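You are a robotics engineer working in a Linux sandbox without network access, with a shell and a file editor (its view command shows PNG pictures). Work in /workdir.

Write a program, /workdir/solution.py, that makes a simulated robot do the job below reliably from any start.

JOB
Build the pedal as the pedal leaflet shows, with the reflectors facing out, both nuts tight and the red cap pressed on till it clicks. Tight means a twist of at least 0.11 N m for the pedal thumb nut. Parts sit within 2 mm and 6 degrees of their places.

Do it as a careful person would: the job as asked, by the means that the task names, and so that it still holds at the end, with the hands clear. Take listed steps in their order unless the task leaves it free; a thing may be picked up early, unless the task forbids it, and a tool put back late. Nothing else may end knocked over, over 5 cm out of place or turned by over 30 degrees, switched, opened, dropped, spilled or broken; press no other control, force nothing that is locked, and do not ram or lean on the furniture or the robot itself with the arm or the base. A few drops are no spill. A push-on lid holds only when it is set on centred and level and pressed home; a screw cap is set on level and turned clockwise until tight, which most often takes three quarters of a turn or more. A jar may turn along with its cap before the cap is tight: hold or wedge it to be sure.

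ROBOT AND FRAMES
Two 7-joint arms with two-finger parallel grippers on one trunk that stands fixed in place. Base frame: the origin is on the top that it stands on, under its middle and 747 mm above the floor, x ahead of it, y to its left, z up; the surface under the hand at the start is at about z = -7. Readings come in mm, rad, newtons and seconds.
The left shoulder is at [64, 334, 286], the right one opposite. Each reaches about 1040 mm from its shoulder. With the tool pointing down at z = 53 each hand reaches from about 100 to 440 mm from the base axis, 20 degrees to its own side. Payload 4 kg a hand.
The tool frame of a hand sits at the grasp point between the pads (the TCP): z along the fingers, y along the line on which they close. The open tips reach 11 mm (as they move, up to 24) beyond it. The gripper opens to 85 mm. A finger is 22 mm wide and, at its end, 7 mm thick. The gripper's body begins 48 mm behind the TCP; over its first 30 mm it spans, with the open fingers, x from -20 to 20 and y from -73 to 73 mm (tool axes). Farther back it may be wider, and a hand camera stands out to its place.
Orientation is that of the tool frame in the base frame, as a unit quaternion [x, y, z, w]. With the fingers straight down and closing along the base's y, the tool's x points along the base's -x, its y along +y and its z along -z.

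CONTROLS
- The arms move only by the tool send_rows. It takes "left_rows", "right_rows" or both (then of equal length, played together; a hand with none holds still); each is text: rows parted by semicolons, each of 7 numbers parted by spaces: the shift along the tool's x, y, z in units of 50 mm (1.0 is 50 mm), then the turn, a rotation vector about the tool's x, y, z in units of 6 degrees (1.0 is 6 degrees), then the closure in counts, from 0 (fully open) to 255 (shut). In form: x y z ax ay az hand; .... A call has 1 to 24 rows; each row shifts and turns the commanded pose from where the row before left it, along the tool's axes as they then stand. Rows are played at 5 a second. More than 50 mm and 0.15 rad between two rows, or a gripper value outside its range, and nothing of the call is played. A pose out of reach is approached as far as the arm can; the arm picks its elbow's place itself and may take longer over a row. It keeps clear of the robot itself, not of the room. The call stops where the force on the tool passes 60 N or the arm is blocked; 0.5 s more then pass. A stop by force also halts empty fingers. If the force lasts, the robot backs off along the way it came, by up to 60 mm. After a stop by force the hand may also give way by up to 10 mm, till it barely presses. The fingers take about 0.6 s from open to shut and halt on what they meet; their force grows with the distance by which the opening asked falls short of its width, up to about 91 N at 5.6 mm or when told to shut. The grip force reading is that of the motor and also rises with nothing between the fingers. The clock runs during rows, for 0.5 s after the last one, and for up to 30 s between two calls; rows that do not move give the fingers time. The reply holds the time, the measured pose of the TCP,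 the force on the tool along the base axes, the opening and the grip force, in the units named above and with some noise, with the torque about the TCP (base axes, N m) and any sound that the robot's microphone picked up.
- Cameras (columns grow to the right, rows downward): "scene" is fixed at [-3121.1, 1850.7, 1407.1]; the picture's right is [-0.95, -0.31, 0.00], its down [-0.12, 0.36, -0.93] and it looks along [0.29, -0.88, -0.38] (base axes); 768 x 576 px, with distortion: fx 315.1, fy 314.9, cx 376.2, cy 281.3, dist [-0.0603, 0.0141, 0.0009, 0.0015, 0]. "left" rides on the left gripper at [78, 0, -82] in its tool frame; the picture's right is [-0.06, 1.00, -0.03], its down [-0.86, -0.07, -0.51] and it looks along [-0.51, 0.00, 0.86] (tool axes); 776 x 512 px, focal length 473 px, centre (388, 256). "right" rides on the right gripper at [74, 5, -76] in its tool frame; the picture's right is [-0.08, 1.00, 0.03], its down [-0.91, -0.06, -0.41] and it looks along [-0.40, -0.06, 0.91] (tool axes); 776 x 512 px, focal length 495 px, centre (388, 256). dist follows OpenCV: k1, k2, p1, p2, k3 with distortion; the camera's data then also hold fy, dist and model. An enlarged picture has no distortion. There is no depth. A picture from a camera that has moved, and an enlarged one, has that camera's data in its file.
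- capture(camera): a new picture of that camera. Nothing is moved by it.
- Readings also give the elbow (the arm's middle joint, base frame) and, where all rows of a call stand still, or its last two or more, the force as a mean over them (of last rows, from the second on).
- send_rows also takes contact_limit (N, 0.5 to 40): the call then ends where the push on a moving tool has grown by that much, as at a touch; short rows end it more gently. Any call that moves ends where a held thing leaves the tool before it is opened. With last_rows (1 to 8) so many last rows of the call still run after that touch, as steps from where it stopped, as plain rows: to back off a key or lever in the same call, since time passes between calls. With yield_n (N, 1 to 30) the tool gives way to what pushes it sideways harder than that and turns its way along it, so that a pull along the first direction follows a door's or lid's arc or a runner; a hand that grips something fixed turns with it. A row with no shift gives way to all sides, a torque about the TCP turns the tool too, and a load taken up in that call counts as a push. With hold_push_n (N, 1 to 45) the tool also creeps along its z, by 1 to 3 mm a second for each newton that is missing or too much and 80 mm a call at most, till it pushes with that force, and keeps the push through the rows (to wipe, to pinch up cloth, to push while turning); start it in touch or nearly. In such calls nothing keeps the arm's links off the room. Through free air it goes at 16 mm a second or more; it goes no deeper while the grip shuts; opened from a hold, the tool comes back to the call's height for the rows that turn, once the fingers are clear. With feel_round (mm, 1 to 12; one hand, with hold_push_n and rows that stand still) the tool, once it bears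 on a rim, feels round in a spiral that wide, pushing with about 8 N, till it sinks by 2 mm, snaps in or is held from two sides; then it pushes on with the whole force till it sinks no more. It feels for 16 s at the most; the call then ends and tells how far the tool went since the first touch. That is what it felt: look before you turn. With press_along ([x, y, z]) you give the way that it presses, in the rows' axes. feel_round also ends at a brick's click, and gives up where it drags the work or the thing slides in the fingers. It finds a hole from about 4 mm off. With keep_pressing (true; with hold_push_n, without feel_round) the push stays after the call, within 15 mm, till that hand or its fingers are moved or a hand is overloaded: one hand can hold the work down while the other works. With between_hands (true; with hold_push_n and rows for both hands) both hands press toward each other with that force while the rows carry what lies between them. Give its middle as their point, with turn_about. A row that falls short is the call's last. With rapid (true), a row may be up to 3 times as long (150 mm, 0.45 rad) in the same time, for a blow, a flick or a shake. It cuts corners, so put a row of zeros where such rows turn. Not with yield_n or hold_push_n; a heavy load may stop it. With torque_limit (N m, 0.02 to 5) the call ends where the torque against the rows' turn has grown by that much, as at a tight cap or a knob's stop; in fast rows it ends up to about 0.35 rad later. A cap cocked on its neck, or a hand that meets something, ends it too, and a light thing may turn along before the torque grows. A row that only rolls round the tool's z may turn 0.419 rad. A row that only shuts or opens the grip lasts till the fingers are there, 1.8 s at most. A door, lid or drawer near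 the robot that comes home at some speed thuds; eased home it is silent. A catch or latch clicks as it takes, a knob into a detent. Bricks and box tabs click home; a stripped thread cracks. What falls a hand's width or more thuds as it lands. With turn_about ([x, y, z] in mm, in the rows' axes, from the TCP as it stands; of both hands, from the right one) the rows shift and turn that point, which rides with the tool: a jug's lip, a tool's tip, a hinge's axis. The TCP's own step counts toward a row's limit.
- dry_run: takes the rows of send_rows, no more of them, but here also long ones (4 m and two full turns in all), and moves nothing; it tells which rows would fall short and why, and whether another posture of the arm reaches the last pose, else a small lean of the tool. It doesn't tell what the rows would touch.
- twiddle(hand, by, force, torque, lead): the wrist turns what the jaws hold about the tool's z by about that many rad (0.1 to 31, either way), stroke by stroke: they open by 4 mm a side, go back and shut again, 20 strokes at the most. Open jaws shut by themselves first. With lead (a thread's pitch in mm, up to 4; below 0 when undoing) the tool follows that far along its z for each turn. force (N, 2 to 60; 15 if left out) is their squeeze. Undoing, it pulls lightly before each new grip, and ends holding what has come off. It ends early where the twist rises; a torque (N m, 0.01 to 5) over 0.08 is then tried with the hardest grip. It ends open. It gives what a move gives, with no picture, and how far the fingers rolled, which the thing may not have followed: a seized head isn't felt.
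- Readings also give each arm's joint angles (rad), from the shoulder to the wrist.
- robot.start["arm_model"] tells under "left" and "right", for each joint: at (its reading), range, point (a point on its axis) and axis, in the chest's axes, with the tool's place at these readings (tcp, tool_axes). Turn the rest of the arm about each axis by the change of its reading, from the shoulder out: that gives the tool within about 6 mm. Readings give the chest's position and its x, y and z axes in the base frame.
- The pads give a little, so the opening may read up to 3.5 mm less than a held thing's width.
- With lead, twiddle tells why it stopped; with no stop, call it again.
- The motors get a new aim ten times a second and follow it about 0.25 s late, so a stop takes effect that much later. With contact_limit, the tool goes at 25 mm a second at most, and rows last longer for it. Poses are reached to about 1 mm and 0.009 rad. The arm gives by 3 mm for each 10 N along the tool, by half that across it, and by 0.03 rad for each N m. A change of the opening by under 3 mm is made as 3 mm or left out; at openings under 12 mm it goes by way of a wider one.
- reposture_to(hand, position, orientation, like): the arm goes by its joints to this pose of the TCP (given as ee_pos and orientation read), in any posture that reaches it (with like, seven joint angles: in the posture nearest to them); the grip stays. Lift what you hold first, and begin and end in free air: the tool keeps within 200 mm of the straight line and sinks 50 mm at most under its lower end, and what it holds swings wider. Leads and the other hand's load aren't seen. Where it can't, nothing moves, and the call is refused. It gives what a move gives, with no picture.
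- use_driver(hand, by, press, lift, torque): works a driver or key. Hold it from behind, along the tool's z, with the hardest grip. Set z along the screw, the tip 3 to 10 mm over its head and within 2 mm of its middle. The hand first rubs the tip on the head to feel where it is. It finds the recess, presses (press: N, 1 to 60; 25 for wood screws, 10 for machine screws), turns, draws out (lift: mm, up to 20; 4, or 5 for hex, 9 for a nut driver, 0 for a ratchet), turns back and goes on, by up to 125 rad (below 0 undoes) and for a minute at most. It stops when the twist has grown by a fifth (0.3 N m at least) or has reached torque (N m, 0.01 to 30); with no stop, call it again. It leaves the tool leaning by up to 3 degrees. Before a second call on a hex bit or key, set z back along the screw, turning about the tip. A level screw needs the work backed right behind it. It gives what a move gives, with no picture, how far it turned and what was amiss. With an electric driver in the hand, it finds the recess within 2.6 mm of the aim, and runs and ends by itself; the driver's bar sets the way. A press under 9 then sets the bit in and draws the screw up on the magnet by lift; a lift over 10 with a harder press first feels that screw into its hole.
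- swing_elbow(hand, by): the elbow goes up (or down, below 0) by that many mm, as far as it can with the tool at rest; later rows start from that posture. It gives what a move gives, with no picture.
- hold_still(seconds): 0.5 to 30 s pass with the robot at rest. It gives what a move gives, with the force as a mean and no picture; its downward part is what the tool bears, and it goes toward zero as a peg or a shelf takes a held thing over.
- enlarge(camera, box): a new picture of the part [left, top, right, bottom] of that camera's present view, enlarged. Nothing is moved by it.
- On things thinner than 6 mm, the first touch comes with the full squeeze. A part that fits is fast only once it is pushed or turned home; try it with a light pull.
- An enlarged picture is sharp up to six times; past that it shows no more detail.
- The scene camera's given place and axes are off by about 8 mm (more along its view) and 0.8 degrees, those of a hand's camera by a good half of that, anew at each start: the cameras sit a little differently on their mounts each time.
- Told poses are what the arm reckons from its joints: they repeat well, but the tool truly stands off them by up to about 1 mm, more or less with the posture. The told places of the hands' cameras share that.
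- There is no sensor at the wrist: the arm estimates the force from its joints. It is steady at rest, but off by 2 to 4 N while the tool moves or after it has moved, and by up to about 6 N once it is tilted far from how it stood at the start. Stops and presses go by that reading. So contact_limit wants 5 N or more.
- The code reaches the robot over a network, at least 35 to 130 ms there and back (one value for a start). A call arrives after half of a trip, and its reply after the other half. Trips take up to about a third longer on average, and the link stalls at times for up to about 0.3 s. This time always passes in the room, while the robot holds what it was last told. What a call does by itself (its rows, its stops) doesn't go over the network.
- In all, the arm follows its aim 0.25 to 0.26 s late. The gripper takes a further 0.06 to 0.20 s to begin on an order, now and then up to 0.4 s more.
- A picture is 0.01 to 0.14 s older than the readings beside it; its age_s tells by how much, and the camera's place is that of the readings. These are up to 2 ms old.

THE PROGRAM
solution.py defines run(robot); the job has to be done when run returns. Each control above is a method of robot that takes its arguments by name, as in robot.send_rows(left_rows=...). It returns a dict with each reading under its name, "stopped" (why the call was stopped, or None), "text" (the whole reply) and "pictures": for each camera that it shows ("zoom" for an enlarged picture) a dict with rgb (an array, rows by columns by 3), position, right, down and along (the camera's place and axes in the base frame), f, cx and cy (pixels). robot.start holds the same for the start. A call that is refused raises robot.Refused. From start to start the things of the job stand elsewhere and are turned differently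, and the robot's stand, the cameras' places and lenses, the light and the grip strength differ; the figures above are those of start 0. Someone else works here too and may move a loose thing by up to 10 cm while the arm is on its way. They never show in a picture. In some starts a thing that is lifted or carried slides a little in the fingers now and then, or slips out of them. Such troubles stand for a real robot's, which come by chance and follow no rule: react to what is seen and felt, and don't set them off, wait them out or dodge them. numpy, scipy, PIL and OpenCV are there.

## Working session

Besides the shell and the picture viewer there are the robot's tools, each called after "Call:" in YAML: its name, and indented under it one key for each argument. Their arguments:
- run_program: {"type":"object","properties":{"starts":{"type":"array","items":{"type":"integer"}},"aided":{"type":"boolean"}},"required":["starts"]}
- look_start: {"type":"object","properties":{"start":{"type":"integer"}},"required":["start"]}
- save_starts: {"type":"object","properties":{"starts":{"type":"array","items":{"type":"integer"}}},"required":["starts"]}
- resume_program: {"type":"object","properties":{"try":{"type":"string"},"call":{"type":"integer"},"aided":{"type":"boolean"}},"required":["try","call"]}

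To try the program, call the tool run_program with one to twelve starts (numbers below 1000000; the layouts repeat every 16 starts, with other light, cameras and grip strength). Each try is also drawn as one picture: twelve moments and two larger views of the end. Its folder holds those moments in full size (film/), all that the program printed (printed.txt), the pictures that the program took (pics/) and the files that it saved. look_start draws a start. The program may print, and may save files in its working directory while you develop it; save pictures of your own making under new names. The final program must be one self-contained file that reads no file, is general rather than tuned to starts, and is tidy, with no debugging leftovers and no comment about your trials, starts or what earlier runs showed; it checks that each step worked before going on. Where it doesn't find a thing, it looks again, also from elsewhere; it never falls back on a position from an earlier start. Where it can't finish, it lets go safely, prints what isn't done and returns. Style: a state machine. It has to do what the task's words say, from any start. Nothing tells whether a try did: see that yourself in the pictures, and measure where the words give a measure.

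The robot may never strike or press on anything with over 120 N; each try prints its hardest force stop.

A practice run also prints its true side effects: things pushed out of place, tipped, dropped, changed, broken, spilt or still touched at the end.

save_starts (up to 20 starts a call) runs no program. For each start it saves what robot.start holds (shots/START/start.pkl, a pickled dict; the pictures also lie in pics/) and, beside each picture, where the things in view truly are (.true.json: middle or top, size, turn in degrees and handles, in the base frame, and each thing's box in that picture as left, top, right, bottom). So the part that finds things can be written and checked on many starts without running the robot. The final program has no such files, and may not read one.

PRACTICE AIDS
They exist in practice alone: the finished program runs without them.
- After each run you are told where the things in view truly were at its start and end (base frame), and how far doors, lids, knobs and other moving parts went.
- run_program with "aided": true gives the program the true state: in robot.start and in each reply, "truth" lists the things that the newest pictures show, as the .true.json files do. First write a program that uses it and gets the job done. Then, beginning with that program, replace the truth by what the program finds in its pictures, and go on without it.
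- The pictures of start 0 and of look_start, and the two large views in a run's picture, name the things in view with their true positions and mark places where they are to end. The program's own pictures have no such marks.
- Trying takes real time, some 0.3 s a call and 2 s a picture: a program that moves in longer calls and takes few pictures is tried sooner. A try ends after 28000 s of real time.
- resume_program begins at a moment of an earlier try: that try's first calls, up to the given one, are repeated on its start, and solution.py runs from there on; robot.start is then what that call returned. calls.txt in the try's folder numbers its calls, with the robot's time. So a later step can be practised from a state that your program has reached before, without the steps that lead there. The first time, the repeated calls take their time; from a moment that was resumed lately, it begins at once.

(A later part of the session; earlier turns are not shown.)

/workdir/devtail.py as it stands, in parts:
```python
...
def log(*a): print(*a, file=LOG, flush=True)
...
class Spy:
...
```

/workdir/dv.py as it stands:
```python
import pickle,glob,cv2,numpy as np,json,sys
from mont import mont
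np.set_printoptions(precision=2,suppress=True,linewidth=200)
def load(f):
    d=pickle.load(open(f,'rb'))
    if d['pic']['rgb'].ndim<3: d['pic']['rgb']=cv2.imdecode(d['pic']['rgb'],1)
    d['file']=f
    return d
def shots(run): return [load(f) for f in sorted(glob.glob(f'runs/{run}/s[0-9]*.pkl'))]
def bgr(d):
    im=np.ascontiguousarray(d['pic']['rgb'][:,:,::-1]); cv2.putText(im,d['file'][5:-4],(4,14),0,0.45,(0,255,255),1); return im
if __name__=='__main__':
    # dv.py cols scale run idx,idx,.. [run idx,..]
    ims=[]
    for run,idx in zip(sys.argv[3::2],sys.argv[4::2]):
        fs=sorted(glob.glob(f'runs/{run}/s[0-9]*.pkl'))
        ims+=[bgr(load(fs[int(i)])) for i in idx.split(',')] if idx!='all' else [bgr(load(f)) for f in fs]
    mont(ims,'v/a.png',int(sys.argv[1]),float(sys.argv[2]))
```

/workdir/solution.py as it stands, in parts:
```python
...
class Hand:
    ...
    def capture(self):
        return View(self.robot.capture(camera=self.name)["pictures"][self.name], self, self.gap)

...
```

```bash
cd /workdir && cat runs/010_start3/log.txt | cut -c1-260 | head -90; ls runs/010_start3/*.pkl | wc -l; cat mont.py
```

```text
[ 0.68  0.23 -0.43  1.65  0.1   1.28  0.34] [1.03 0.2  0.   1.66 0.   1.28 0.44] [ 0.66 -0.18  1.83  1.74  0.17  1.36 -0.17] [-1.3   0.08  0.    1.71  0.    1.35 -0.01]
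cal [-4.63  0.25  2.36 -0.04 -0.37 -0.09 -0.25 -0.17  0.02] 0.8906496512272342
jig [213.4  -18.6   49.94] yaw-84.2 tilt[0. 0.] 0.7183367493665548
bearing found [ 209.78 -179.69   18.12] yaw-84.0 tilt[-0.  0.] 0.8088943232492026
grip p[ 209.7 -179.6   42.7] F[-0.5 -0.5 -1.5] Tz0.22 gap18.8 sq36 
inhand [-0.76  0.07  0.23  0.03  0.47 -0.  ] 0.8016819101246839
 hover err [-0.18 -0.31 -0.35] p[213.4 -19.7 151.6] F[-1.1  1.4 -1.2] Tz0.08 gap18.8 sq36 
 entry [ 0.1  -0.09 68.86] p[213.5 -19.5 143.6] F[-2.  -0.3 -1.1] Tz0.09 gap18.8 sq36 
 down [-0.1  -0.07  9.06] p[213.5 -19.3  83.8] F[-1.8 -0.7 -0.1] Tz0.04 gap18.8 sq36 
 open p[213.5 -19.2  83.7] F[-1.8 -0.5 -0.1] Tz0.05 gap26.4 sq0 
   truth [([214.0, -18.0, 53.0], 87.0, 0)]
barrel found [ 207.18 -317.57    8.64] yaw-30.0 tilt[-0.  0.] 0.5523229693030574
grip p[ 207.  -317.    78.5] F[-0.6 -1.2 -0.4] Tz0.02 gap23.6 sq30 
inhand [-0.87 -0.3  -0.43 -0.44 -0.14  0.  ] 0.6118575311328048
 hover err [-0.71 -0.14  0.12] p[212.9 -19.3 196.7] F[-1.4  0.6 -1.8] Tz0.00 gap23.6 sq30 
 entry [-0.08 -0.21 69.03] p[213.4 -19.1 188.4] F[-1.9  1.  -0.7] Tz0.18 gap23.6 sq30 
 down [1.58 0.54 5.83] p[213.9 -20.3 125.2] F[-0.8  2.6 18.8] Tz0.12 gap23.6 sq30 
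 open p[213.9 -20.2 125.4] F[-0.3 -0.2 -0.4] Tz0.05 gap31.9 sq0 
   truth [([214.0, -20.0, 88.0], -48.0, 0)]
bearing found [ 216.92 -248.96   17.99] yaw-84.0 tilt[-0.  0.] 0.7831611749466775
grip p[ 217.6 -248.7   42.5] F[-1.4 -1.8 -0.9] Tz-0.02 gap18.4 sq28 
inhand [-0.86 -0.7   0.14 -0.02  0.59  0.  ] 0.8024469606092942
 hover err [ 0.65 -0.4   0.32] p[214.2 -19.9 152.1] F[-1.  -0.4 -0.5] Tz0.05 gap18.4 sq28 
 entry [-0.29  0.08 70.43] p[213.6 -19.2 145. ] F[-1.   1.2  1.7] Tz0.05 gap18.4 sq28 
 down [ 0.1  -0.37 69.53] p[213.2 -19.7 144.1] F[-1.4  3.4 11.8] Tz0.03 gap18.4 sq28 
 open p[213.2 -19.6 143.6] F[-0.7  0.1 -0.8] Tz-0.02 gap26.4 sq0 
   truth [([213.0, -18.0, 116.0], -69.0, 8)]
block found [ 294.39 -152.7     8.66] yaw-177.3 tilt[0. 0.] 0.6840767259676058
grip p[ 295.1 -153.    79.2] F[ 0.2  1.4 -0.3] Tz0.07 gap18.8 sq33 
inhand [-0.52  0.41 -0.1   0.4  -0.51  0.03] 0.5730515357379695
 hover err [-0.43 -0.14 -0.48] p[210.3   8.2 199.8] F[ 0.1 -1.  -1.3] Tz0.06 gap18.8 sq33 
 entry [-27.04  -0.31  77.62] p[210.5   7.5 198. ] F[-0.4  1.4 -1.2] Tz0.04 gap18.8 sq33 ["stopped in row 7 (left hand): the force on the tool changed by as much as was asked; the commanded pose now lies on the row's line, as far along as th"]
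 hover err [ 0.07  0.26 -0.48] p[210.8   8.6 199.8] F[-1.   0.6 -2.5] Tz0.09 gap18.8 sq33 
 entry [-28.25  -0.39  76.82] p[210.5   8.7 197.2] F[-0.9  1.1 -1.7] Tz0.14 gap18.8 sq33 ["stopped in row 7 (left hand): the force on the tool changed by as much as was asked; the commanded pose now lies on the row's line, as far along as th"]
 hover err [-0.03  0.06  0.72] p[210.7   8.4 201. ] F[-1.1 -0.3 -0.3] Tz0.16 gap18.8 sq33 
 entry [-28.35  -0.38  76.82] p[210.5   8.8 197.2] F[-0.7  0.5 -0.3] Tz-0.12 gap18.8 sq33 ["stopped in row 9 (left hand): the force on the tool changed by as much as was asked; the commanded pose now lies on the row's line, as far along as th"]
 hover err [ 0.28 -0.64  0.12] p[211.    7.9 200.4] F[-0.6  0.4 -0.1] Tz-0.03 gap18.8 sq33 
 entry [-27.31  -0.08  77.42] p[210.9   7.8 197.8] F[-1.   0.8  0.8] Tz0.10 gap18.8 sq33 ["stopped in row 8 (left hand): the force on the tool changed by as much as was asked; the commanded pose now lies on the row's line, as far along as th"]
 open p[210.8   7.7 203.7] F[ 0.6 -0.6 -1. ] Tz-0.07 gap26.4 sq0 
   truth [([218.0, 182.0, 41.0], -139.0, 0), ([210.0, 12.0, 82.0], 96.0, 0)]
reflector found [252.88 173.19   8.44] yaw96.8 tilt[-0. -0.] 0.7175369467825774
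grip p[253.2 172.4  80.7] F[-1.2 -0.9 -2.4] Tz-0.01 gap12.0 sq34 
inhand [-0.77  0.11 -0.16 -0.23 -0.48  0.15] 0.6960253014976034
 hover err [0.26 0.25 0.19] p[210.3  19.3 187.9] F[-0.5 -0.2 -0.6] Tz0.14 gap12.0 sq33 
 entry [-38.6    0.51  61.76] p[210.6  18.6 183.8] F[-0.4 -1.   3.4] Tz0.08 gap12.0 sq33 ["stopped in row 9 (left hand): the force on the tool changed by as much as was asked; the commanded pose now lies on the row's line, as far along as th"]
 hover err [-0.96  0.45  0.09] p[209.1  19.5 187.8] F[ 0.4  1.1 -0.7] Tz0.09 gap12.0 sq33 
 entry [-39.37  -1.14  61.26] p[208.9  19.  183.3] F[0.1 0.9 1.8] Tz0.00 gap12.0 sq34 ["stopped in row 9 (left hand): the force on the tool changed by as much as was asked; the commanded pose now lies on the row's line, as far along as th"]
 hover err [0.24 0.49 0.79] p[209.8  19.  188.5] F[-0.9  0.2 -0.1] Tz0.02 gap12.0 sq34 
 entry [-38.75   0.32  61.16] p[209.9  18.4 183.2] F[-1.5  1.4 12.2] Tz0.01 gap12.0 sq34 
 down [-38.84   0.44  18.95] p[209.9  18.8 141. ] F[-1.7  0.  -1.1] Tz0.05 gap12.0 sq34 
 open p[209.8  18.8 140.9] F[-1.7  0.1 -1.3] Tz0.04 gap19.6 sq0 
   truth [([253.0, 282.0, 40.0], 86.0, 0), ([210.0, 21.0, 81.0], 97.0, 0)]
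plate found [ 352.27 -230.57   20.78] yaw-68.4 tilt[ 0. -0.] 0.6035729313950154
grip p[ 352.9 -231.    45.3] F[-1.4  2.2  2.8] Tz-0.05 gap24.0 sq37 
inhand [-0.93 -0.52 -0.07 -0.01  0.28 -0.08] 0.7516362167802254
 hover err [-0.33 -0.15  0.22] p[213.1 -20.4 154.5] F[-1.2  1.1 -0.3] Tz-0.01 gap24.0 sq37 
 entry [-0.37  0.17 72.22] p[213.6 -19.9 146.6] F[-1.5  1.9  0. ] Tz0.12 gap24.0 sq37 
 down [-0.73  0.24 68.42] p[213.6 -19.5 142.8] F[-1.4  3.1  2.8] Tz0.09 gap24.0 sq38 
 open p[213.7 -20.3 140.9] F[-1.1  0.9 -1.3] Tz0.07 gap32.9 sq0 
   truth [([214.0, -18.0, 120.0], 96.0, 0)]
nut found [ 307.84 -234.66    8.2 ] yaw-84.0 tilt[-0. -0.] 0.43274803689048197
grip p[ 307.5 -234.6   36.5] F[ 0.4  0.2 -1.1] Tz0.17 gap18.8 sq42 
inhand [-1.2   0.2  -0.82 -0.02  0.34 -0.  ] 0.37496974134922856
 hover err [ 0.41  0.01 -0.11] p[216.7 -47.6 157.2] F[-0.8  0.5 -1. ] Tz0.10 gap18.8 sq42 
 entry [27.57  0.24 71.89] p[216.5 -47.3 149.3] F[-0.5  0.2 -1.5] Tz0.10 gap18.8 sq42 
 down [27.75  0.02 70.99] p[216.3 -47.5 148.4] F[-0.5  0.  -0.5] Tz0.14 gap18.8 sq42 ["stopped in row 5 (left hand): the force on the tool changed by as much as was asked; the commanded pose now lies on the row's line, as far along as th"]
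49
import sys,cv2,numpy as np
def mont(files,out,cols=2,scale=1.0,rot=False):
    ims=[cv2.imread(f) if isinstance(f,str) else f for f in files]
    if rot: ims=[i[::-1,::-1] for i in ims]
    ims=[cv2.resize(i,None,fx=scale,fy=scale,interpolation=cv2.INTER_AREA if scale<1 else cv2.INTER_CUBIC) for i in ims]
    h=max(i.shape[0] for i in ims);w=max(i.shape[1] for i in ims)
    rows=(len(ims)+cols-1)//cols
    M=np.zeros((rows*h,cols*w,3),np.uint8)
    for k,i in enumerate(ims):
        r,c=divmod(k,cols);M[r*h:r*h+i.shape[0],c*w:c*w+i.shape[1]]=i
        if isinstance(files[k],str): cv2.putText(M,'/'.join(files[k].split('/')[-3:]),(c*w+4,r*h+14),0,0.45,(0,255,255),1)
    cv2.imwrite(out,M)
if __name__=='__main__':
    mont(sys.argv[5:],sys.argv[1],int(sys.argv[2]),float(sys.argv[3]),sys.argv[4]=='1')
```

```bash
cd /workdir && python3 dv.py 5 0.45 010_start3 3,4,5,6,7,8,9,10,11,12,13,14,15,16,17,18,19,20,21,22
```

```text
(no output)
```

View /workdir/v/a.png

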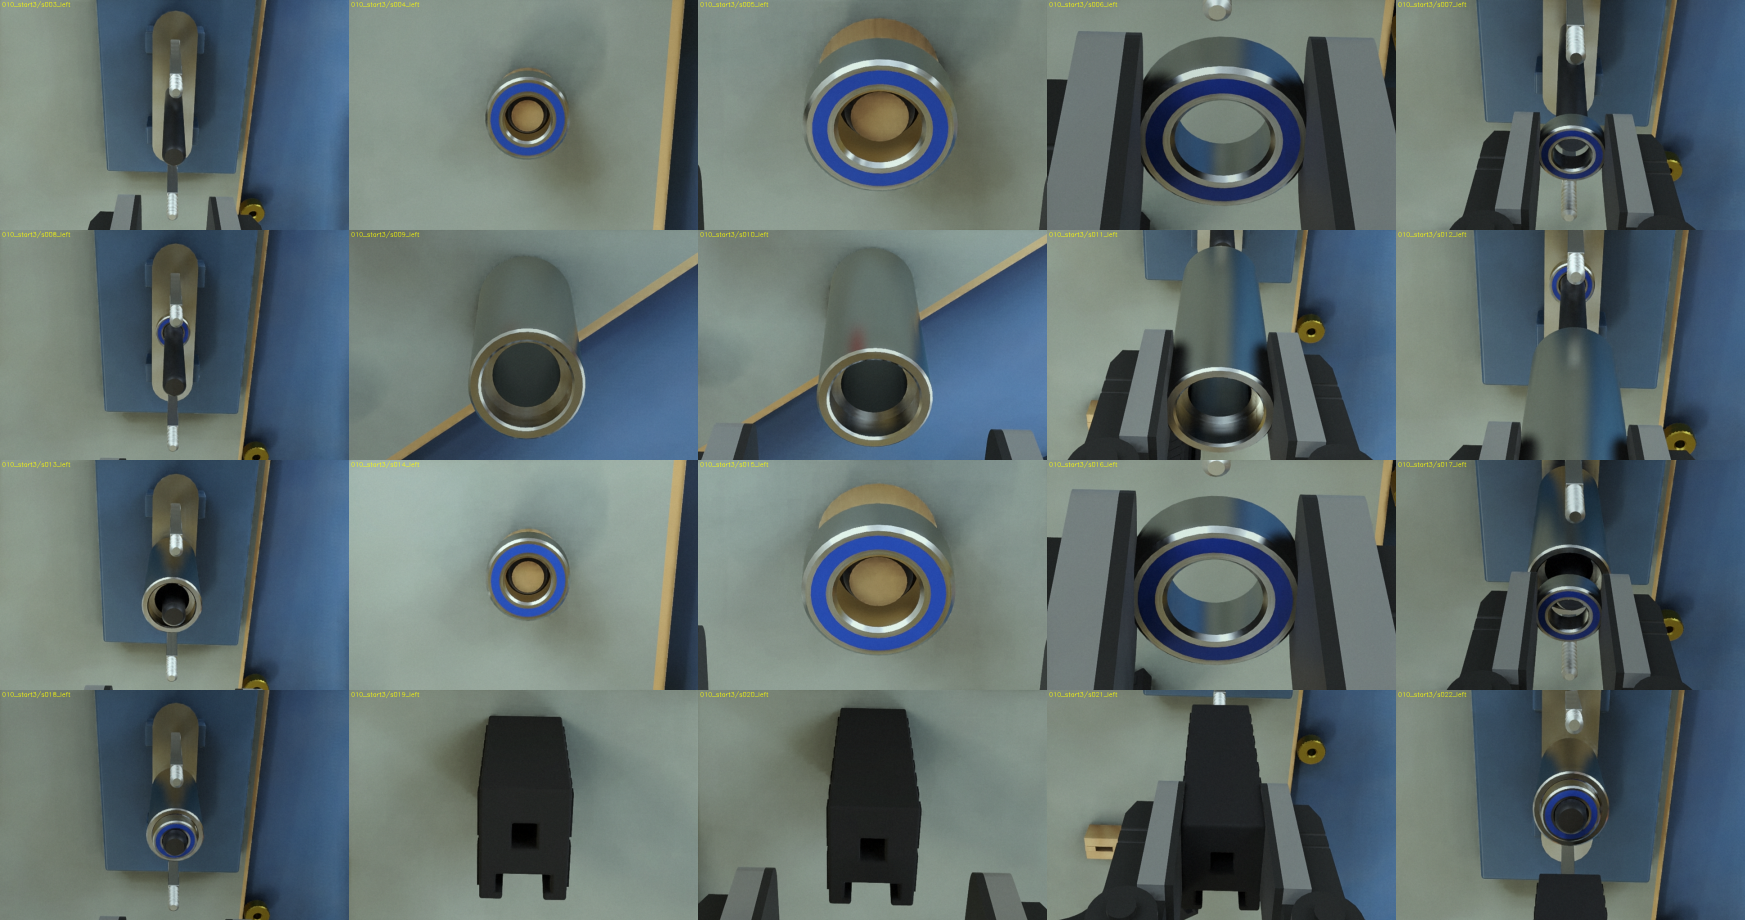

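```bash
cd /workdir && python3 dv.py 5 0.45 010_start3 23,29,30,31,32,33,34,35,36,37,38,39,40,41,42,43,44,45,46,47 && cp v/a.png v/b.png && python3 dv.py 2 1 010_start3 45,46,47,48
```

```text
(no output)
```

View /workdir/v/b.png

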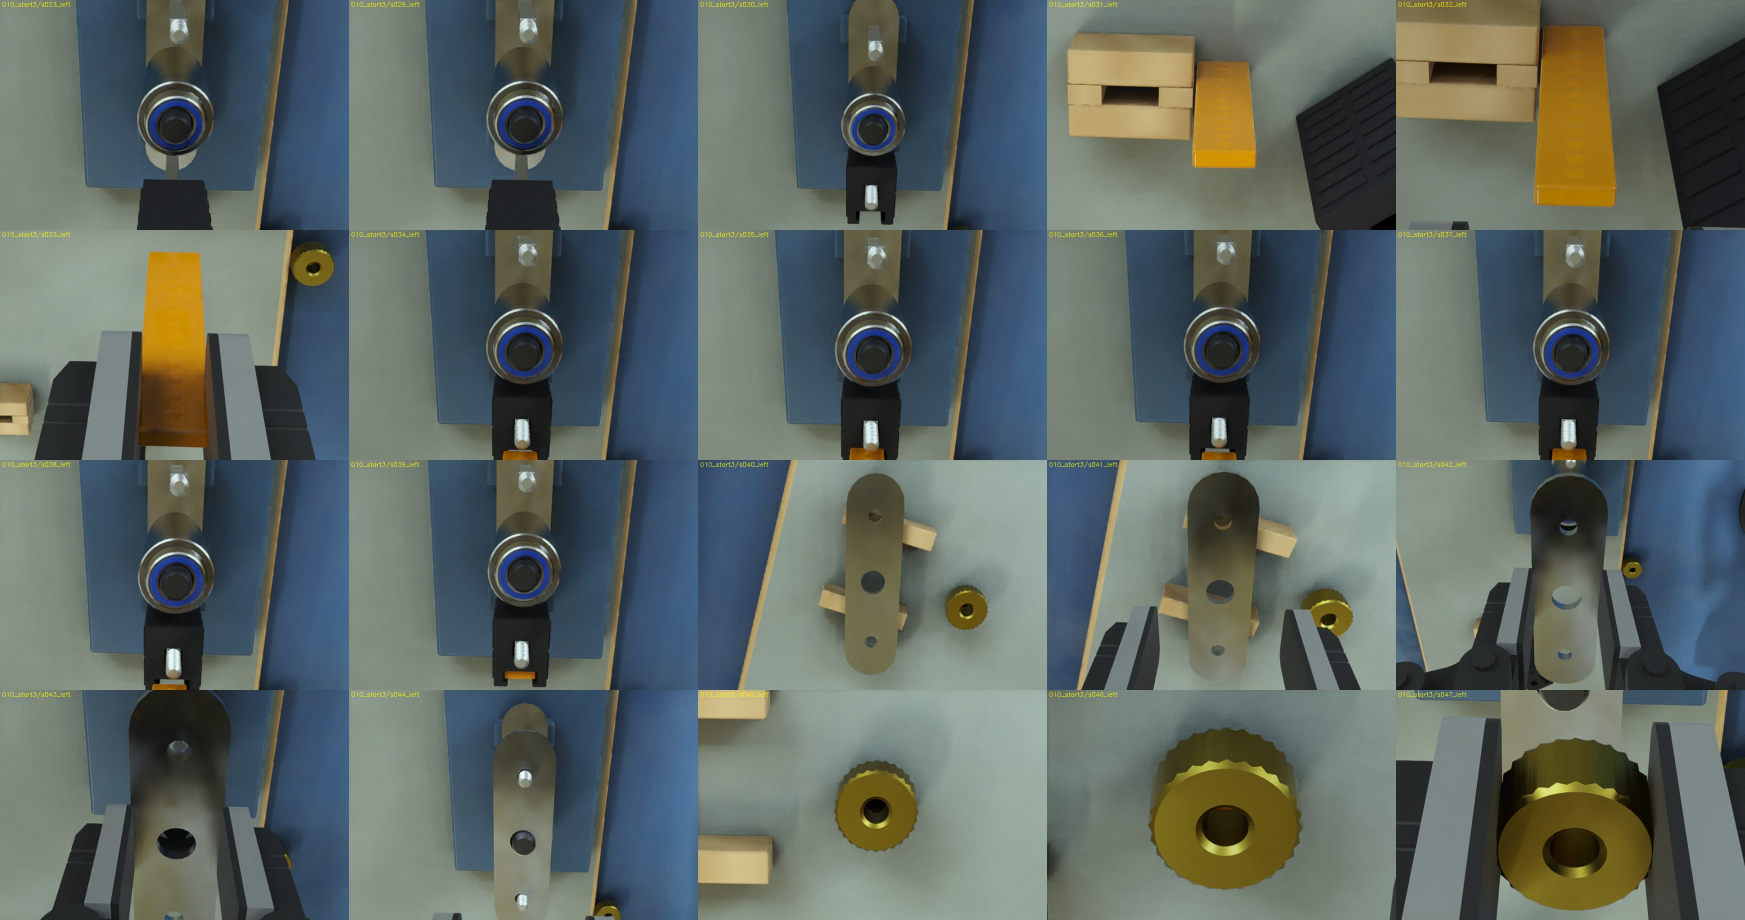

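View /workdir/v/a.png

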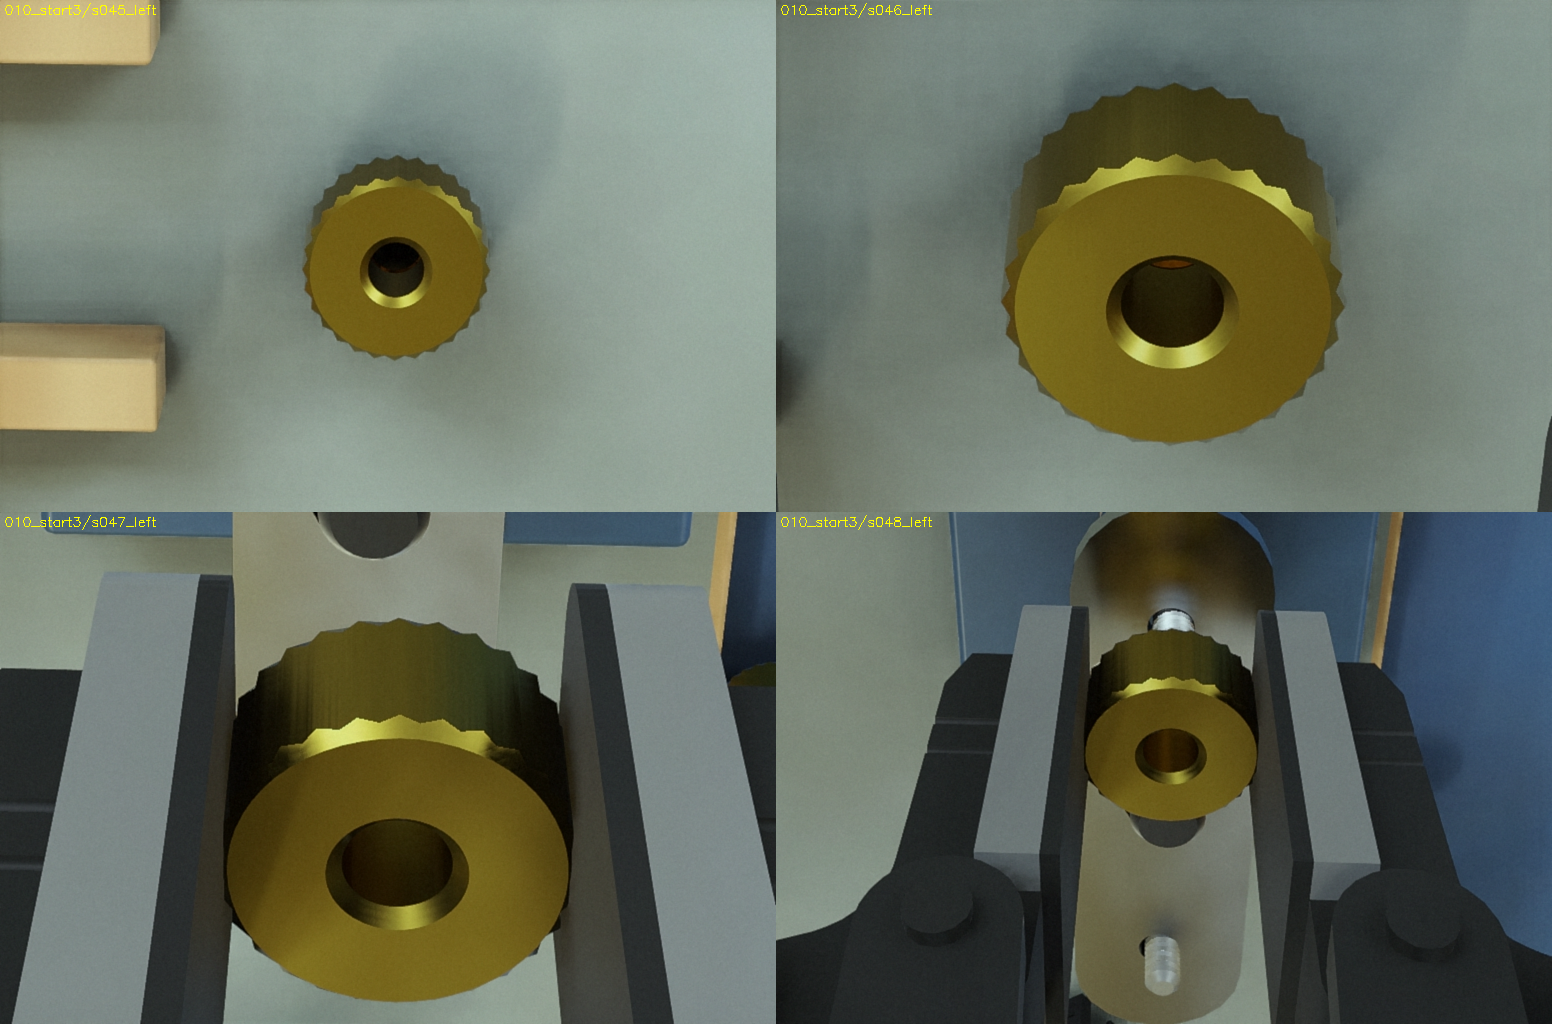

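```bash
cd /workdir && python3 dv.py 4 0.6 004_start4 all && cp v/a.png v/b.png && python3 dv.py 4 0.6 003_start1 all; python3 -c "
import json
t=json.load(open('runs/004_start4/truth.json'))
print(type(t)); 
for x in (t if isinstance(t,list) else t.values()): print(x)
" | cut -c1-260; ls runs/003_start1 runs/003_start16 runs/003_start17 runs/002_start0
```

```text
<class 'list'>
{'name': 'pedal reflector', 'centre': [306.0, 216.0, 35.0], 'size': [3.0, 12.0, 60.0], 'yaw': -97.0, 'tilt': 0, 'foot_top_z': [5.0, 65.0]}
{'name': 'pedal leaflet', 'centre': [538.0, -325.0, 123.0], 'size': [410.0, 188.0, 259.0], 'yaw': -88.0, 'tilt': 0, 'foot_top_z': [-7.0, 252.0]}
{'name': 'rubber tread block', 'centre': [185.0, 114.0, 36.0], 'size': [26.0, 19.0, 62.0], 'yaw': -176.0, 'tilt': 0, 'foot_top_z': [5.0, 67.0]}
{'name': 'pedal reflector', 'centre': [303.0, 101.0, 35.0], 'size': [3.0, 12.0, 60.0], 'yaw': 85.0, 'tilt': 0, 'foot_top_z': [5.0, 65.0]}
{'name': 'cassette leaflet', 'centre': [586.0, 147.0, 123.0], 'size': [410.0, 188.0, 259.0], 'yaw': -93.0, 'tilt': 0, 'foot_top_z': [-7.0, 252.0]}
{'name': 'pedal bearing', 'centre': [183.0, -221.0, 16.0], 'size': [18.0, 18.0, 6.0], 'yaw': -104.0, 'tilt': 0, 'foot_top_z': [12.0, 19.0]}
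{'name': 'rubber tread block', 'centre': [123.0, -76.0, 24.0], 'size': [26.0, 19.0, 62.0], 'yaw': -71.0, 'tilt': 0, 'foot_top_z': [-7.0, 55.0]}
{'name': 'pedal thumb nut', 'centre': [142.0, -168.0, 1.0], 'size': [18.0, 18.0, 14.0], 'yaw': -122.0, 'tilt': 90, 'foot_top_z': [-11.0, 14.0]}
{'name': 'pedal thumb nut', 'centre': [263.0, -237.0, 11.0], 'size': [18.0, 18.0, 14.0], 'yaw': 95.0, 'tilt': 0, 'foot_top_z': [5.0, 18.0]}
{'name': 'pedal spindle in its jig', 'centre': [209.0, -66.0, 63.0], 'size': [126.0, 87.0, 116.0], 'yaw': -93.0, 'tilt': 0, 'foot_top_z': [5.0, 120.0]}
{'name': 'pedal board', 'centre': [263.0, -69.0, 7.0], 'size': [699.0, 214.0, 27.0], 'yaw': -93.0, 'tilt': 0, 'foot_top_z': [-7.0, 20.0]}
{'name': 'pedal bearing', 'centre': [180.0, -289.0, 16.0], 'size': [18.0, 18.0, 6.0], 'yaw': 68.0, 'tilt': 0, 'foot_top_z': [12.0, 19.0]}
{'name': 'pedal end plate', 'centre': [313.0, -293.0, 18.0], 'size': [86.0, 23.0, 3.0], 'yaw': 87.0, 'tilt': 0, 'foot_top_z': [16.0, 19.0]}
{'name': 'pedal barrel', 'centre': [349.0, -406.0, 36.0], 'size': [24.0, 23.0, 62.0], 'yaw': -65.0, 'tilt': 0, 'foot_top_z': [5.0, 67.0]}
{'name': 'dust cap', 'centre': [319.0, -371.0, 11.0], 'size': [17.0, 17.0, 14.0], 'yaw': -45.0, 'tilt': 0, 'foot_top_z': [5.0, 18.0]}
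runs/002_start0:
calls.txt
film
film.png
pics
printed.txt
s000_right.pkl
s001_right.pkl
s002_right.pkl
s003_right.pkl
s004_right.pkl
s005_left.pkl
s006_left.pkl
s007_left.pkl
solution.py

runs/003_start1:
calls.txt
film
film.png
pics
printed.txt
s000_left.pkl
s001_left.pkl
s002_left.pkl
s003_left.pkl
s004_left.pkl
s005_right.pkl
s006_right.pkl
s007_right.pkl
s008_right.pkl
s009_right.pkl
solution.py
truth.json

runs/003_start16:
calls.txt
film
film.png
pics
printed.txt
s000_left.pkl
s001_left.pkl
s002_left.pkl
s003_left.pkl
s004_left.pkl
s005_right.pkl
s006_right.pkl
s007_right.pkl
s008_right.pkl
s009_right.pkl
solution.py
truth.json

runs/003_start17:
calls.txt
film
film.png
pics
printed.txt
s000_left.pkl
s001_left.pkl
s002_left.pkl
s003_left.pkl
s004_left.pkl
s005_right.pkl
s006_right.pkl
s007_right.pkl
s008_right.pkl
s009_right.pkl
solution.py
truth.json
```

View /workdir/v/b.png

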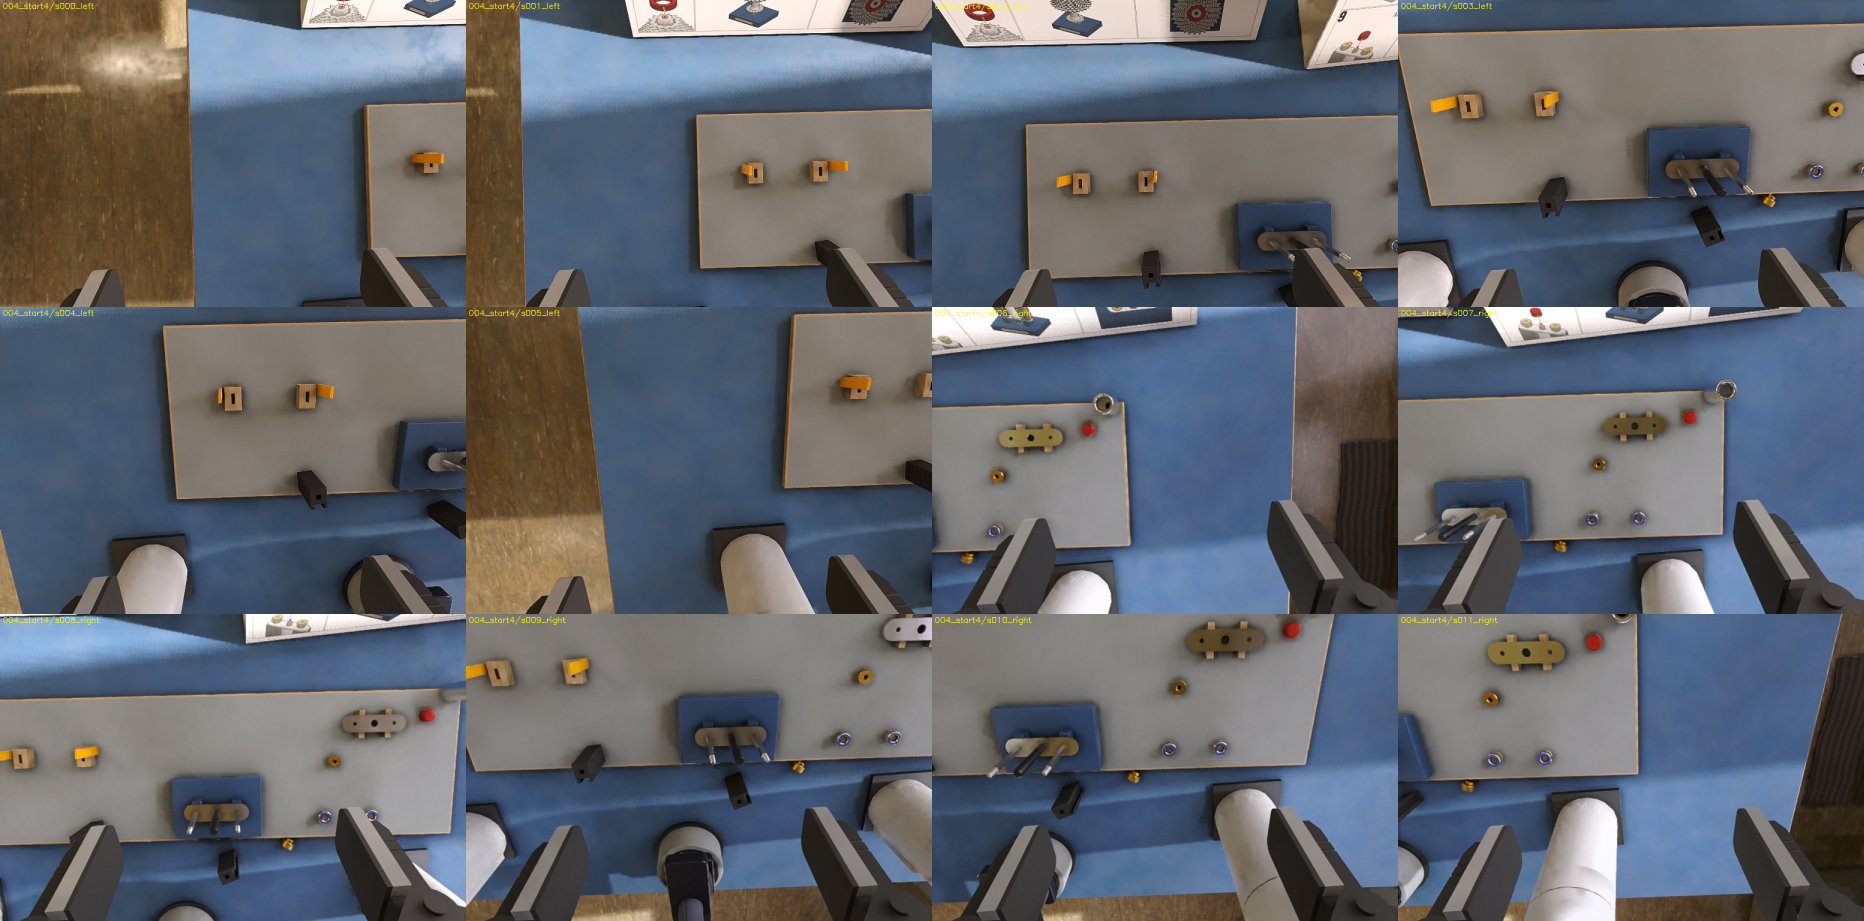

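View /workdir/v/a.png

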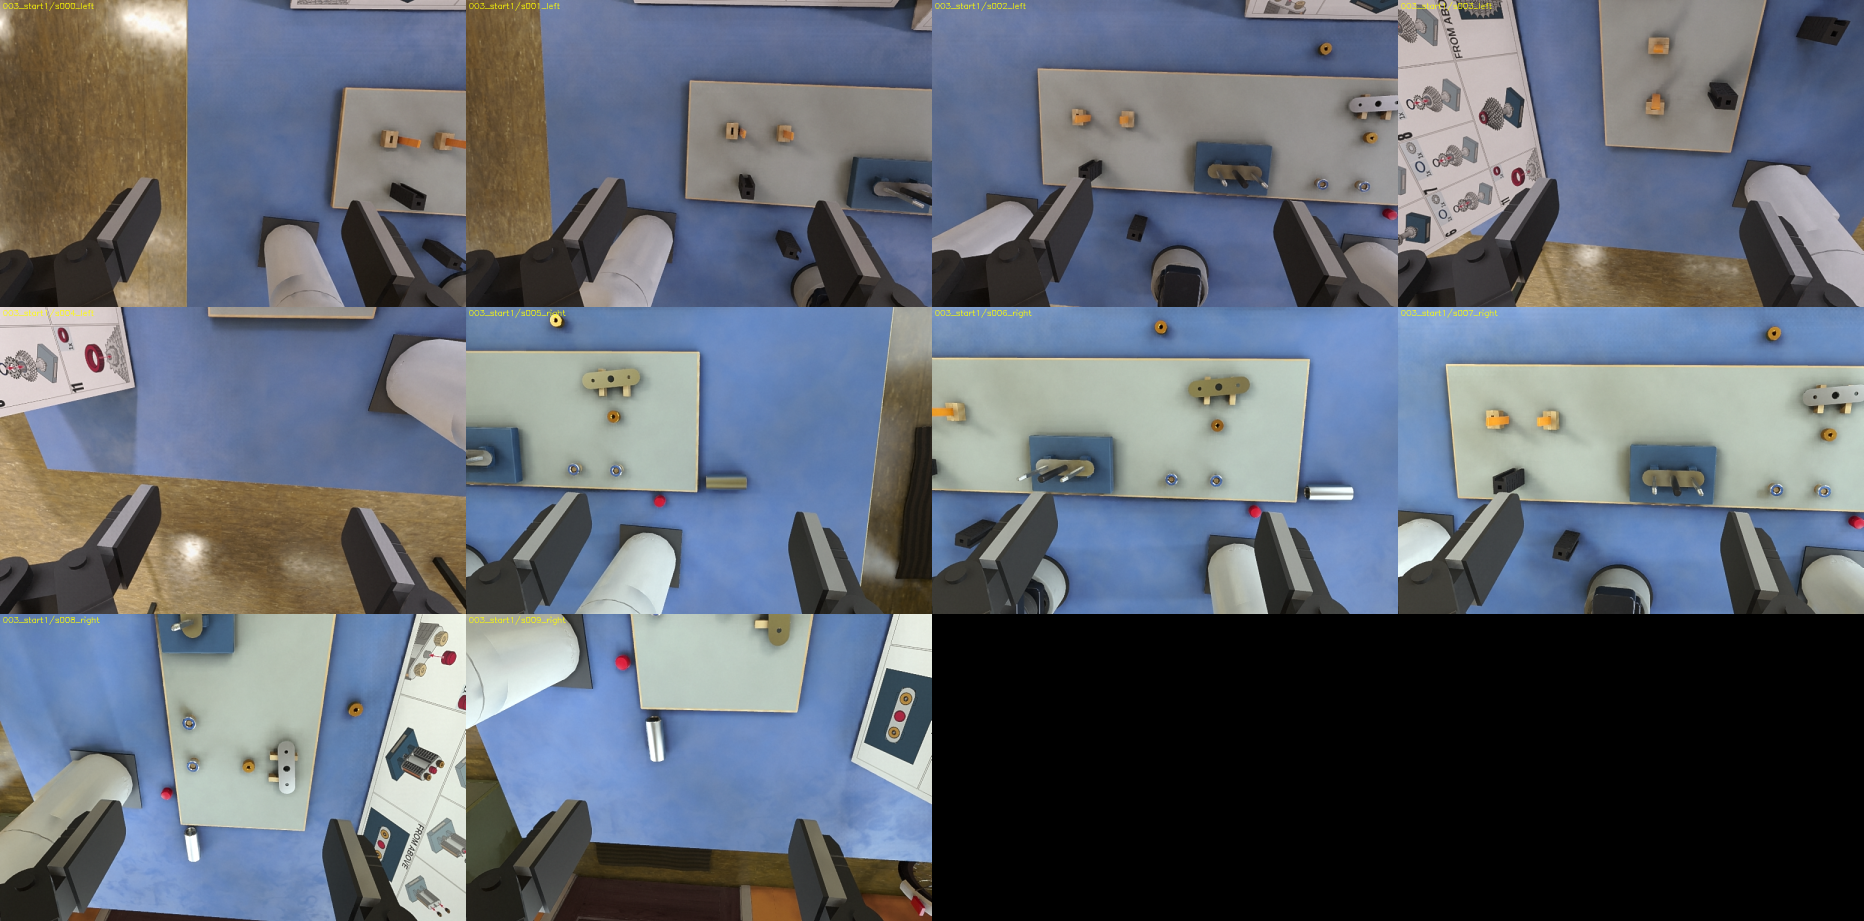

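```bash
cd /workdir && tail -5 runs/010_start3/calls.txt | cut -c1-200; cat > exp2.py <<'EOF'
def run(robot):
    print(robot.start.keys())
    st=robot.start
    robot=Spy(robot)
    def tr(name):
        robot.capture(camera='left'); log('   truth',[(t['centre'],t['yaw'],t['tilt']) for t in robot.truth if name in t['name']])
    def show(r): log(r['left_ee_pos'],r['left_wrist_force'],r['left_ft_torque'],r['left_finger_gap'],r['time_s'],r['stopped'],'|',[l for l in r['text'].split('\n') if not l.startswith(('left_', 'right_', 'chest', 'time_s'))], r['left_joint angles'])
    tr('nut')
    for by in (3.14,3.14,6.28,12.56,12.56,3):
        r=robot.twiddle(hand='left',by=by,force=20,torque=0.2,lead=1.0); show(r); log([k for k in r.keys()]); tr('nut'); tr('plate')
EOF
cat src/*.py devtail.py exp2.py > solution.py
```

```text
164 200.1 s send_rows
165 201.4 s send_rows
166 201.4 s enlarge
167 203.6 s send_rows
168 205.1 s send_rows
```

Call:
resume_program:
  try: "010_start3"
  call: 168
  aided: true

```text
start 3: the program ran to its end; ended at 401 s after 19 calls; force stops 0; side effects: none; picture: runs/011_start3/film.png
truly, at the start (base frame, mm): rubber tread block middle [292.0, -152.0, 41.0], turned -177.0 degrees; pedal end plate middle [352.0, -229.0, 23.0], turned 112.0 degrees; pedal thumb nut middle [308.0, -234.0, 16.0], turned 97.0 degrees; cassette leaflet middle [556.0, 249.0, 123.0], turned -84.0 degrees; pedal leaflet middle [546.0, -244.0, 123.0], turned -77.0 degrees; pedal board middle [268.0, -12.0, 11.0], turned -84.0 degrees; pedal spindle in its jig middle [213.0, -18.0, 69.0], turned -84.0 degrees
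truly, at the end (base frame, mm): pedal barrel middle [214.0, -18.0, 82.0], turned -49.0 degrees; rubber tread block middle [211.0, 12.0, 82.0], turned 96.0 degrees; pedal end plate middle [214.0, -18.0, 120.0], turned 96.0 degrees; pedal thumb nut middle [217.0, -46.0, 124.0], turned 146.0 degrees; pedal spindle in its jig middle [214.0, -18.0, 69.0], turned -84.0 degrees; pedal board middle [268.0, -12.0, 11.0], turned -84.0 degrees; hub in its jig middle [354.0, -3.0, -158.0], turned -84.0 degrees; pedal leaflet middle [546.0, -244.0, 123.0], turned -77.0 degrees; cassette board middle [400.0, 1.0, -224.0], turned -84.0 degrees; cassette leaflet middle [556.0, 249.0, 123.0], turned -84.0 degrees
dict_keys(['stopped', 'text', 'time_s', 'left_ee_pos', 'left_orientation', 'left_wrist_force', 'left_ft_torque', 'left_finger_gap', 'left_gripper_force', 'left_joint angles', 'left_elbow', 'right_ee_pos', 'right_orientation', 'right_wrist_force', 'right_ft_torque', 'right_finger_gap', 'right_gripper_force', 'right_joint angles', 'right_elbow', "left joints allow a turn about the tool's z of", 'chest position', 'chest axes', 'stopped in row 5 (left hand)', 'truth', 'pictures', 'arm_model'])
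```

```bash
cd /workdir && grep -v "^\['stopped" runs/011_start3/log.txt | cut -c1-700; grep "^\['stopped" runs/011_start3/log.txt | tail -1 | cut -c400-
```

```text
   truth [([216.0, -46.0, 128.0], 97.0, 0)]
[216.1, -45.3, 147.9] [0.1, -0.2, -0.2] [-0.09, -0.04, -0.01] 28.3 214.2 None | ['fingers rolled: 3.142', 'strokes: 2'] [0.424, 0.81, -1.26, 1.852, 0.853, 1.161, 2.625]
   truth [([216.0, -46.0, 128.0], -84.0, 0)]
   truth [([214.0, -18.0, 120.0], 96.0, 3)]
[216.2, -46.0, 148.1] [-0.6, 0.3, -0.7] [-0.18, -0.06, -0.01] 28.3 240.5 None | ['fingers rolled: 3.142', 'strokes: 3'] [0.677, 0.543, -0.714, 1.852, 0.436, 0.92, 0.929]
   truth [([137.0, 86.0, 4.0], 119.0, 0), ([216.0, -46.0, 128.0], 99.0, 0)]
   truth [([214.0, -18.0, 121.0], 96.0, 4)]
[215.9, -46.6, 146.9] [-0.8, 0.7, -1.8] [-0.21, 0.02, -0.03] 27.1 272.3 None | ['fingers rolled: 6.283', 'strokes: 4'] [0.677, 0.553, -0.707, 1.84, 0.417, 0.929, 0.948]
   truth [([137.0, 86.0, 4.0], 119.0, 0), ([216.0, -46.0, 127.0], 102.0, 0)]
   truth [([214.0, -18.0, 121.0], 96.0, 7)]
[216.2, -46.4, 145.0] [-1.1, 0.1, -1.4] [-0.13, -0.16, -0.08] 26.4 331.9 None | ['fingers rolled: 12.566', 'strokes: 6'] [0.688, 0.555, -0.695, 1.838, 0.414, 0.93, 0.953]
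   truth [([137.0, 86.0, 4.0], 119.0, 0), ([216.0, -46.0, 125.0], 103.0, 0)]
   truth [([214.0, -18.0, 121.0], 96.0, 11)]
[216.4, -46.0, 143.8] [-0.1, 0.4, -1.6] [-0.12, 0.08, 0.1] 27.1 389.3 the twist at the wrist rose to the torque asked for | ['fingers rolled: 11.188', 'strokes: 6', 'stopped: the twist at the wrist rose to the torque asked for'] [0.494, 0.71, -1.059, 1.834, 0.689, 1.054, 2.093]
   truth [([217.0, -46.0, 124.0], 145.0, 0)]
   truth [([214.0, -18.0, 120.0], 96.0, 12)]
[216.3, -45.9, 143.8] [-0.8, -0.8, -0.6] [0.17, -0.09, -0.08] 28.3 400.9 the twist at the wrist rose to the torque asked for | ['fingers rolled: 0.035', 'strokes: 2', 'stopped: the twist at the wrist rose to the torque asked for'] [0.48, 0.735, -1.101, 1.833, 0.723, 1.08, 2.234]
   truth [([217.0, -46.0, 124.0], 146.0, 0)]
   truth [([214.0, -18.0, 120.0], 96.0, 11)]
 axes', 'fingers rolled', 'strokes', 'truth', 'pictures']
```

```bash
cd /workdir && tail -3 runs/011_start3/calls.txt | cut -c1-200; cat > exp2.py <<'EOF'
def run(robot):
    robot=Spy(robot)
    def tr(name):
        robot.capture(camera='left'); log('   truth',[(t['centre'],t['yaw'],t['tilt']) for t in robot.truth if name in t['name'] or 'spindle' in t['name']])
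    def show(r): log(r['left_ee_pos'],r['left_wrist_force'],r['left_ft_torque'],r['left_finger_gap'],r['time_s'],r['stopped'],'|',[l for l in r['text'].split('\n') if not l.startswith(('left_', 'right_', 'chest', 'time_s'))], r['left_joint angles'])
    tr('nut')
    for by,tq in ((31,.2),(31,.2),(-1,.11),(2,.2),(-1,.15),(2,.2),(-1,.25),(3,.3),(3,.45),(3,.6),(3,.8),(3,1.1),(3,1.5)):
        r=robot.twiddle(hand='left',by=by,force=20,torque=tq,lead=0.8*np.sign(by)); log('BY',by,tq); show(r); tr('nut')
EOF
cat src/*.py devtail.py exp2.py > solution.py
```

```text
185 400.9 s twiddle
186 400.9 s capture
187 401.0 s capture
```

Call:
resume_program:
  try: "010_start3"
  call: 168
  aided: true

```text
start 3: the program ran to its end; ended at 502 s after 27 calls; force stops 0; side effects: none; picture: runs/012_start3/film.png
truly, at the start (base frame, mm): rubber tread block middle [292.0, -152.0, 41.0], turned -177.0 degrees; pedal end plate middle [352.0, -229.0, 23.0], turned 112.0 degrees; pedal thumb nut middle [308.0, -234.0, 16.0], turned 97.0 degrees; cassette leaflet middle [556.0, 249.0, 123.0], turned -84.0 degrees; pedal leaflet middle [546.0, -244.0, 123.0], turned -77.0 degrees; pedal board middle [268.0, -12.0, 11.0], turned -84.0 degrees; pedal spindle in its jig middle [213.0, -18.0, 69.0], turned -84.0 degrees
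truly, at the end (base frame, mm): pedal barrel middle [213.0, -18.0, 82.0], turned -49.0 degrees; rubber tread block middle [211.0, 12.0, 82.0], turned 96.0 degrees; pedal end plate middle [214.0, -18.0, 119.0], turned 95.0 degrees; pedal thumb nut middle [216.0, -46.0, 124.0], turned 143.0 degrees; pedal spindle in its jig middle [214.0, -18.0, 69.0], turned -85.0 degrees; pedal board middle [268.0, -12.0, 11.0], turned -84.0 degrees; hub in its jig middle [354.0, -3.0, -158.0], turned -84.0 degrees; pedal leaflet middle [546.0, -244.0, 123.0], turned -77.0 degrees; cassette board middle [400.0, 1.0, -224.0], turned -84.0 degrees; cassette leaflet middle [556.0, 249.0, 123.0], turned -84.0 degrees
```

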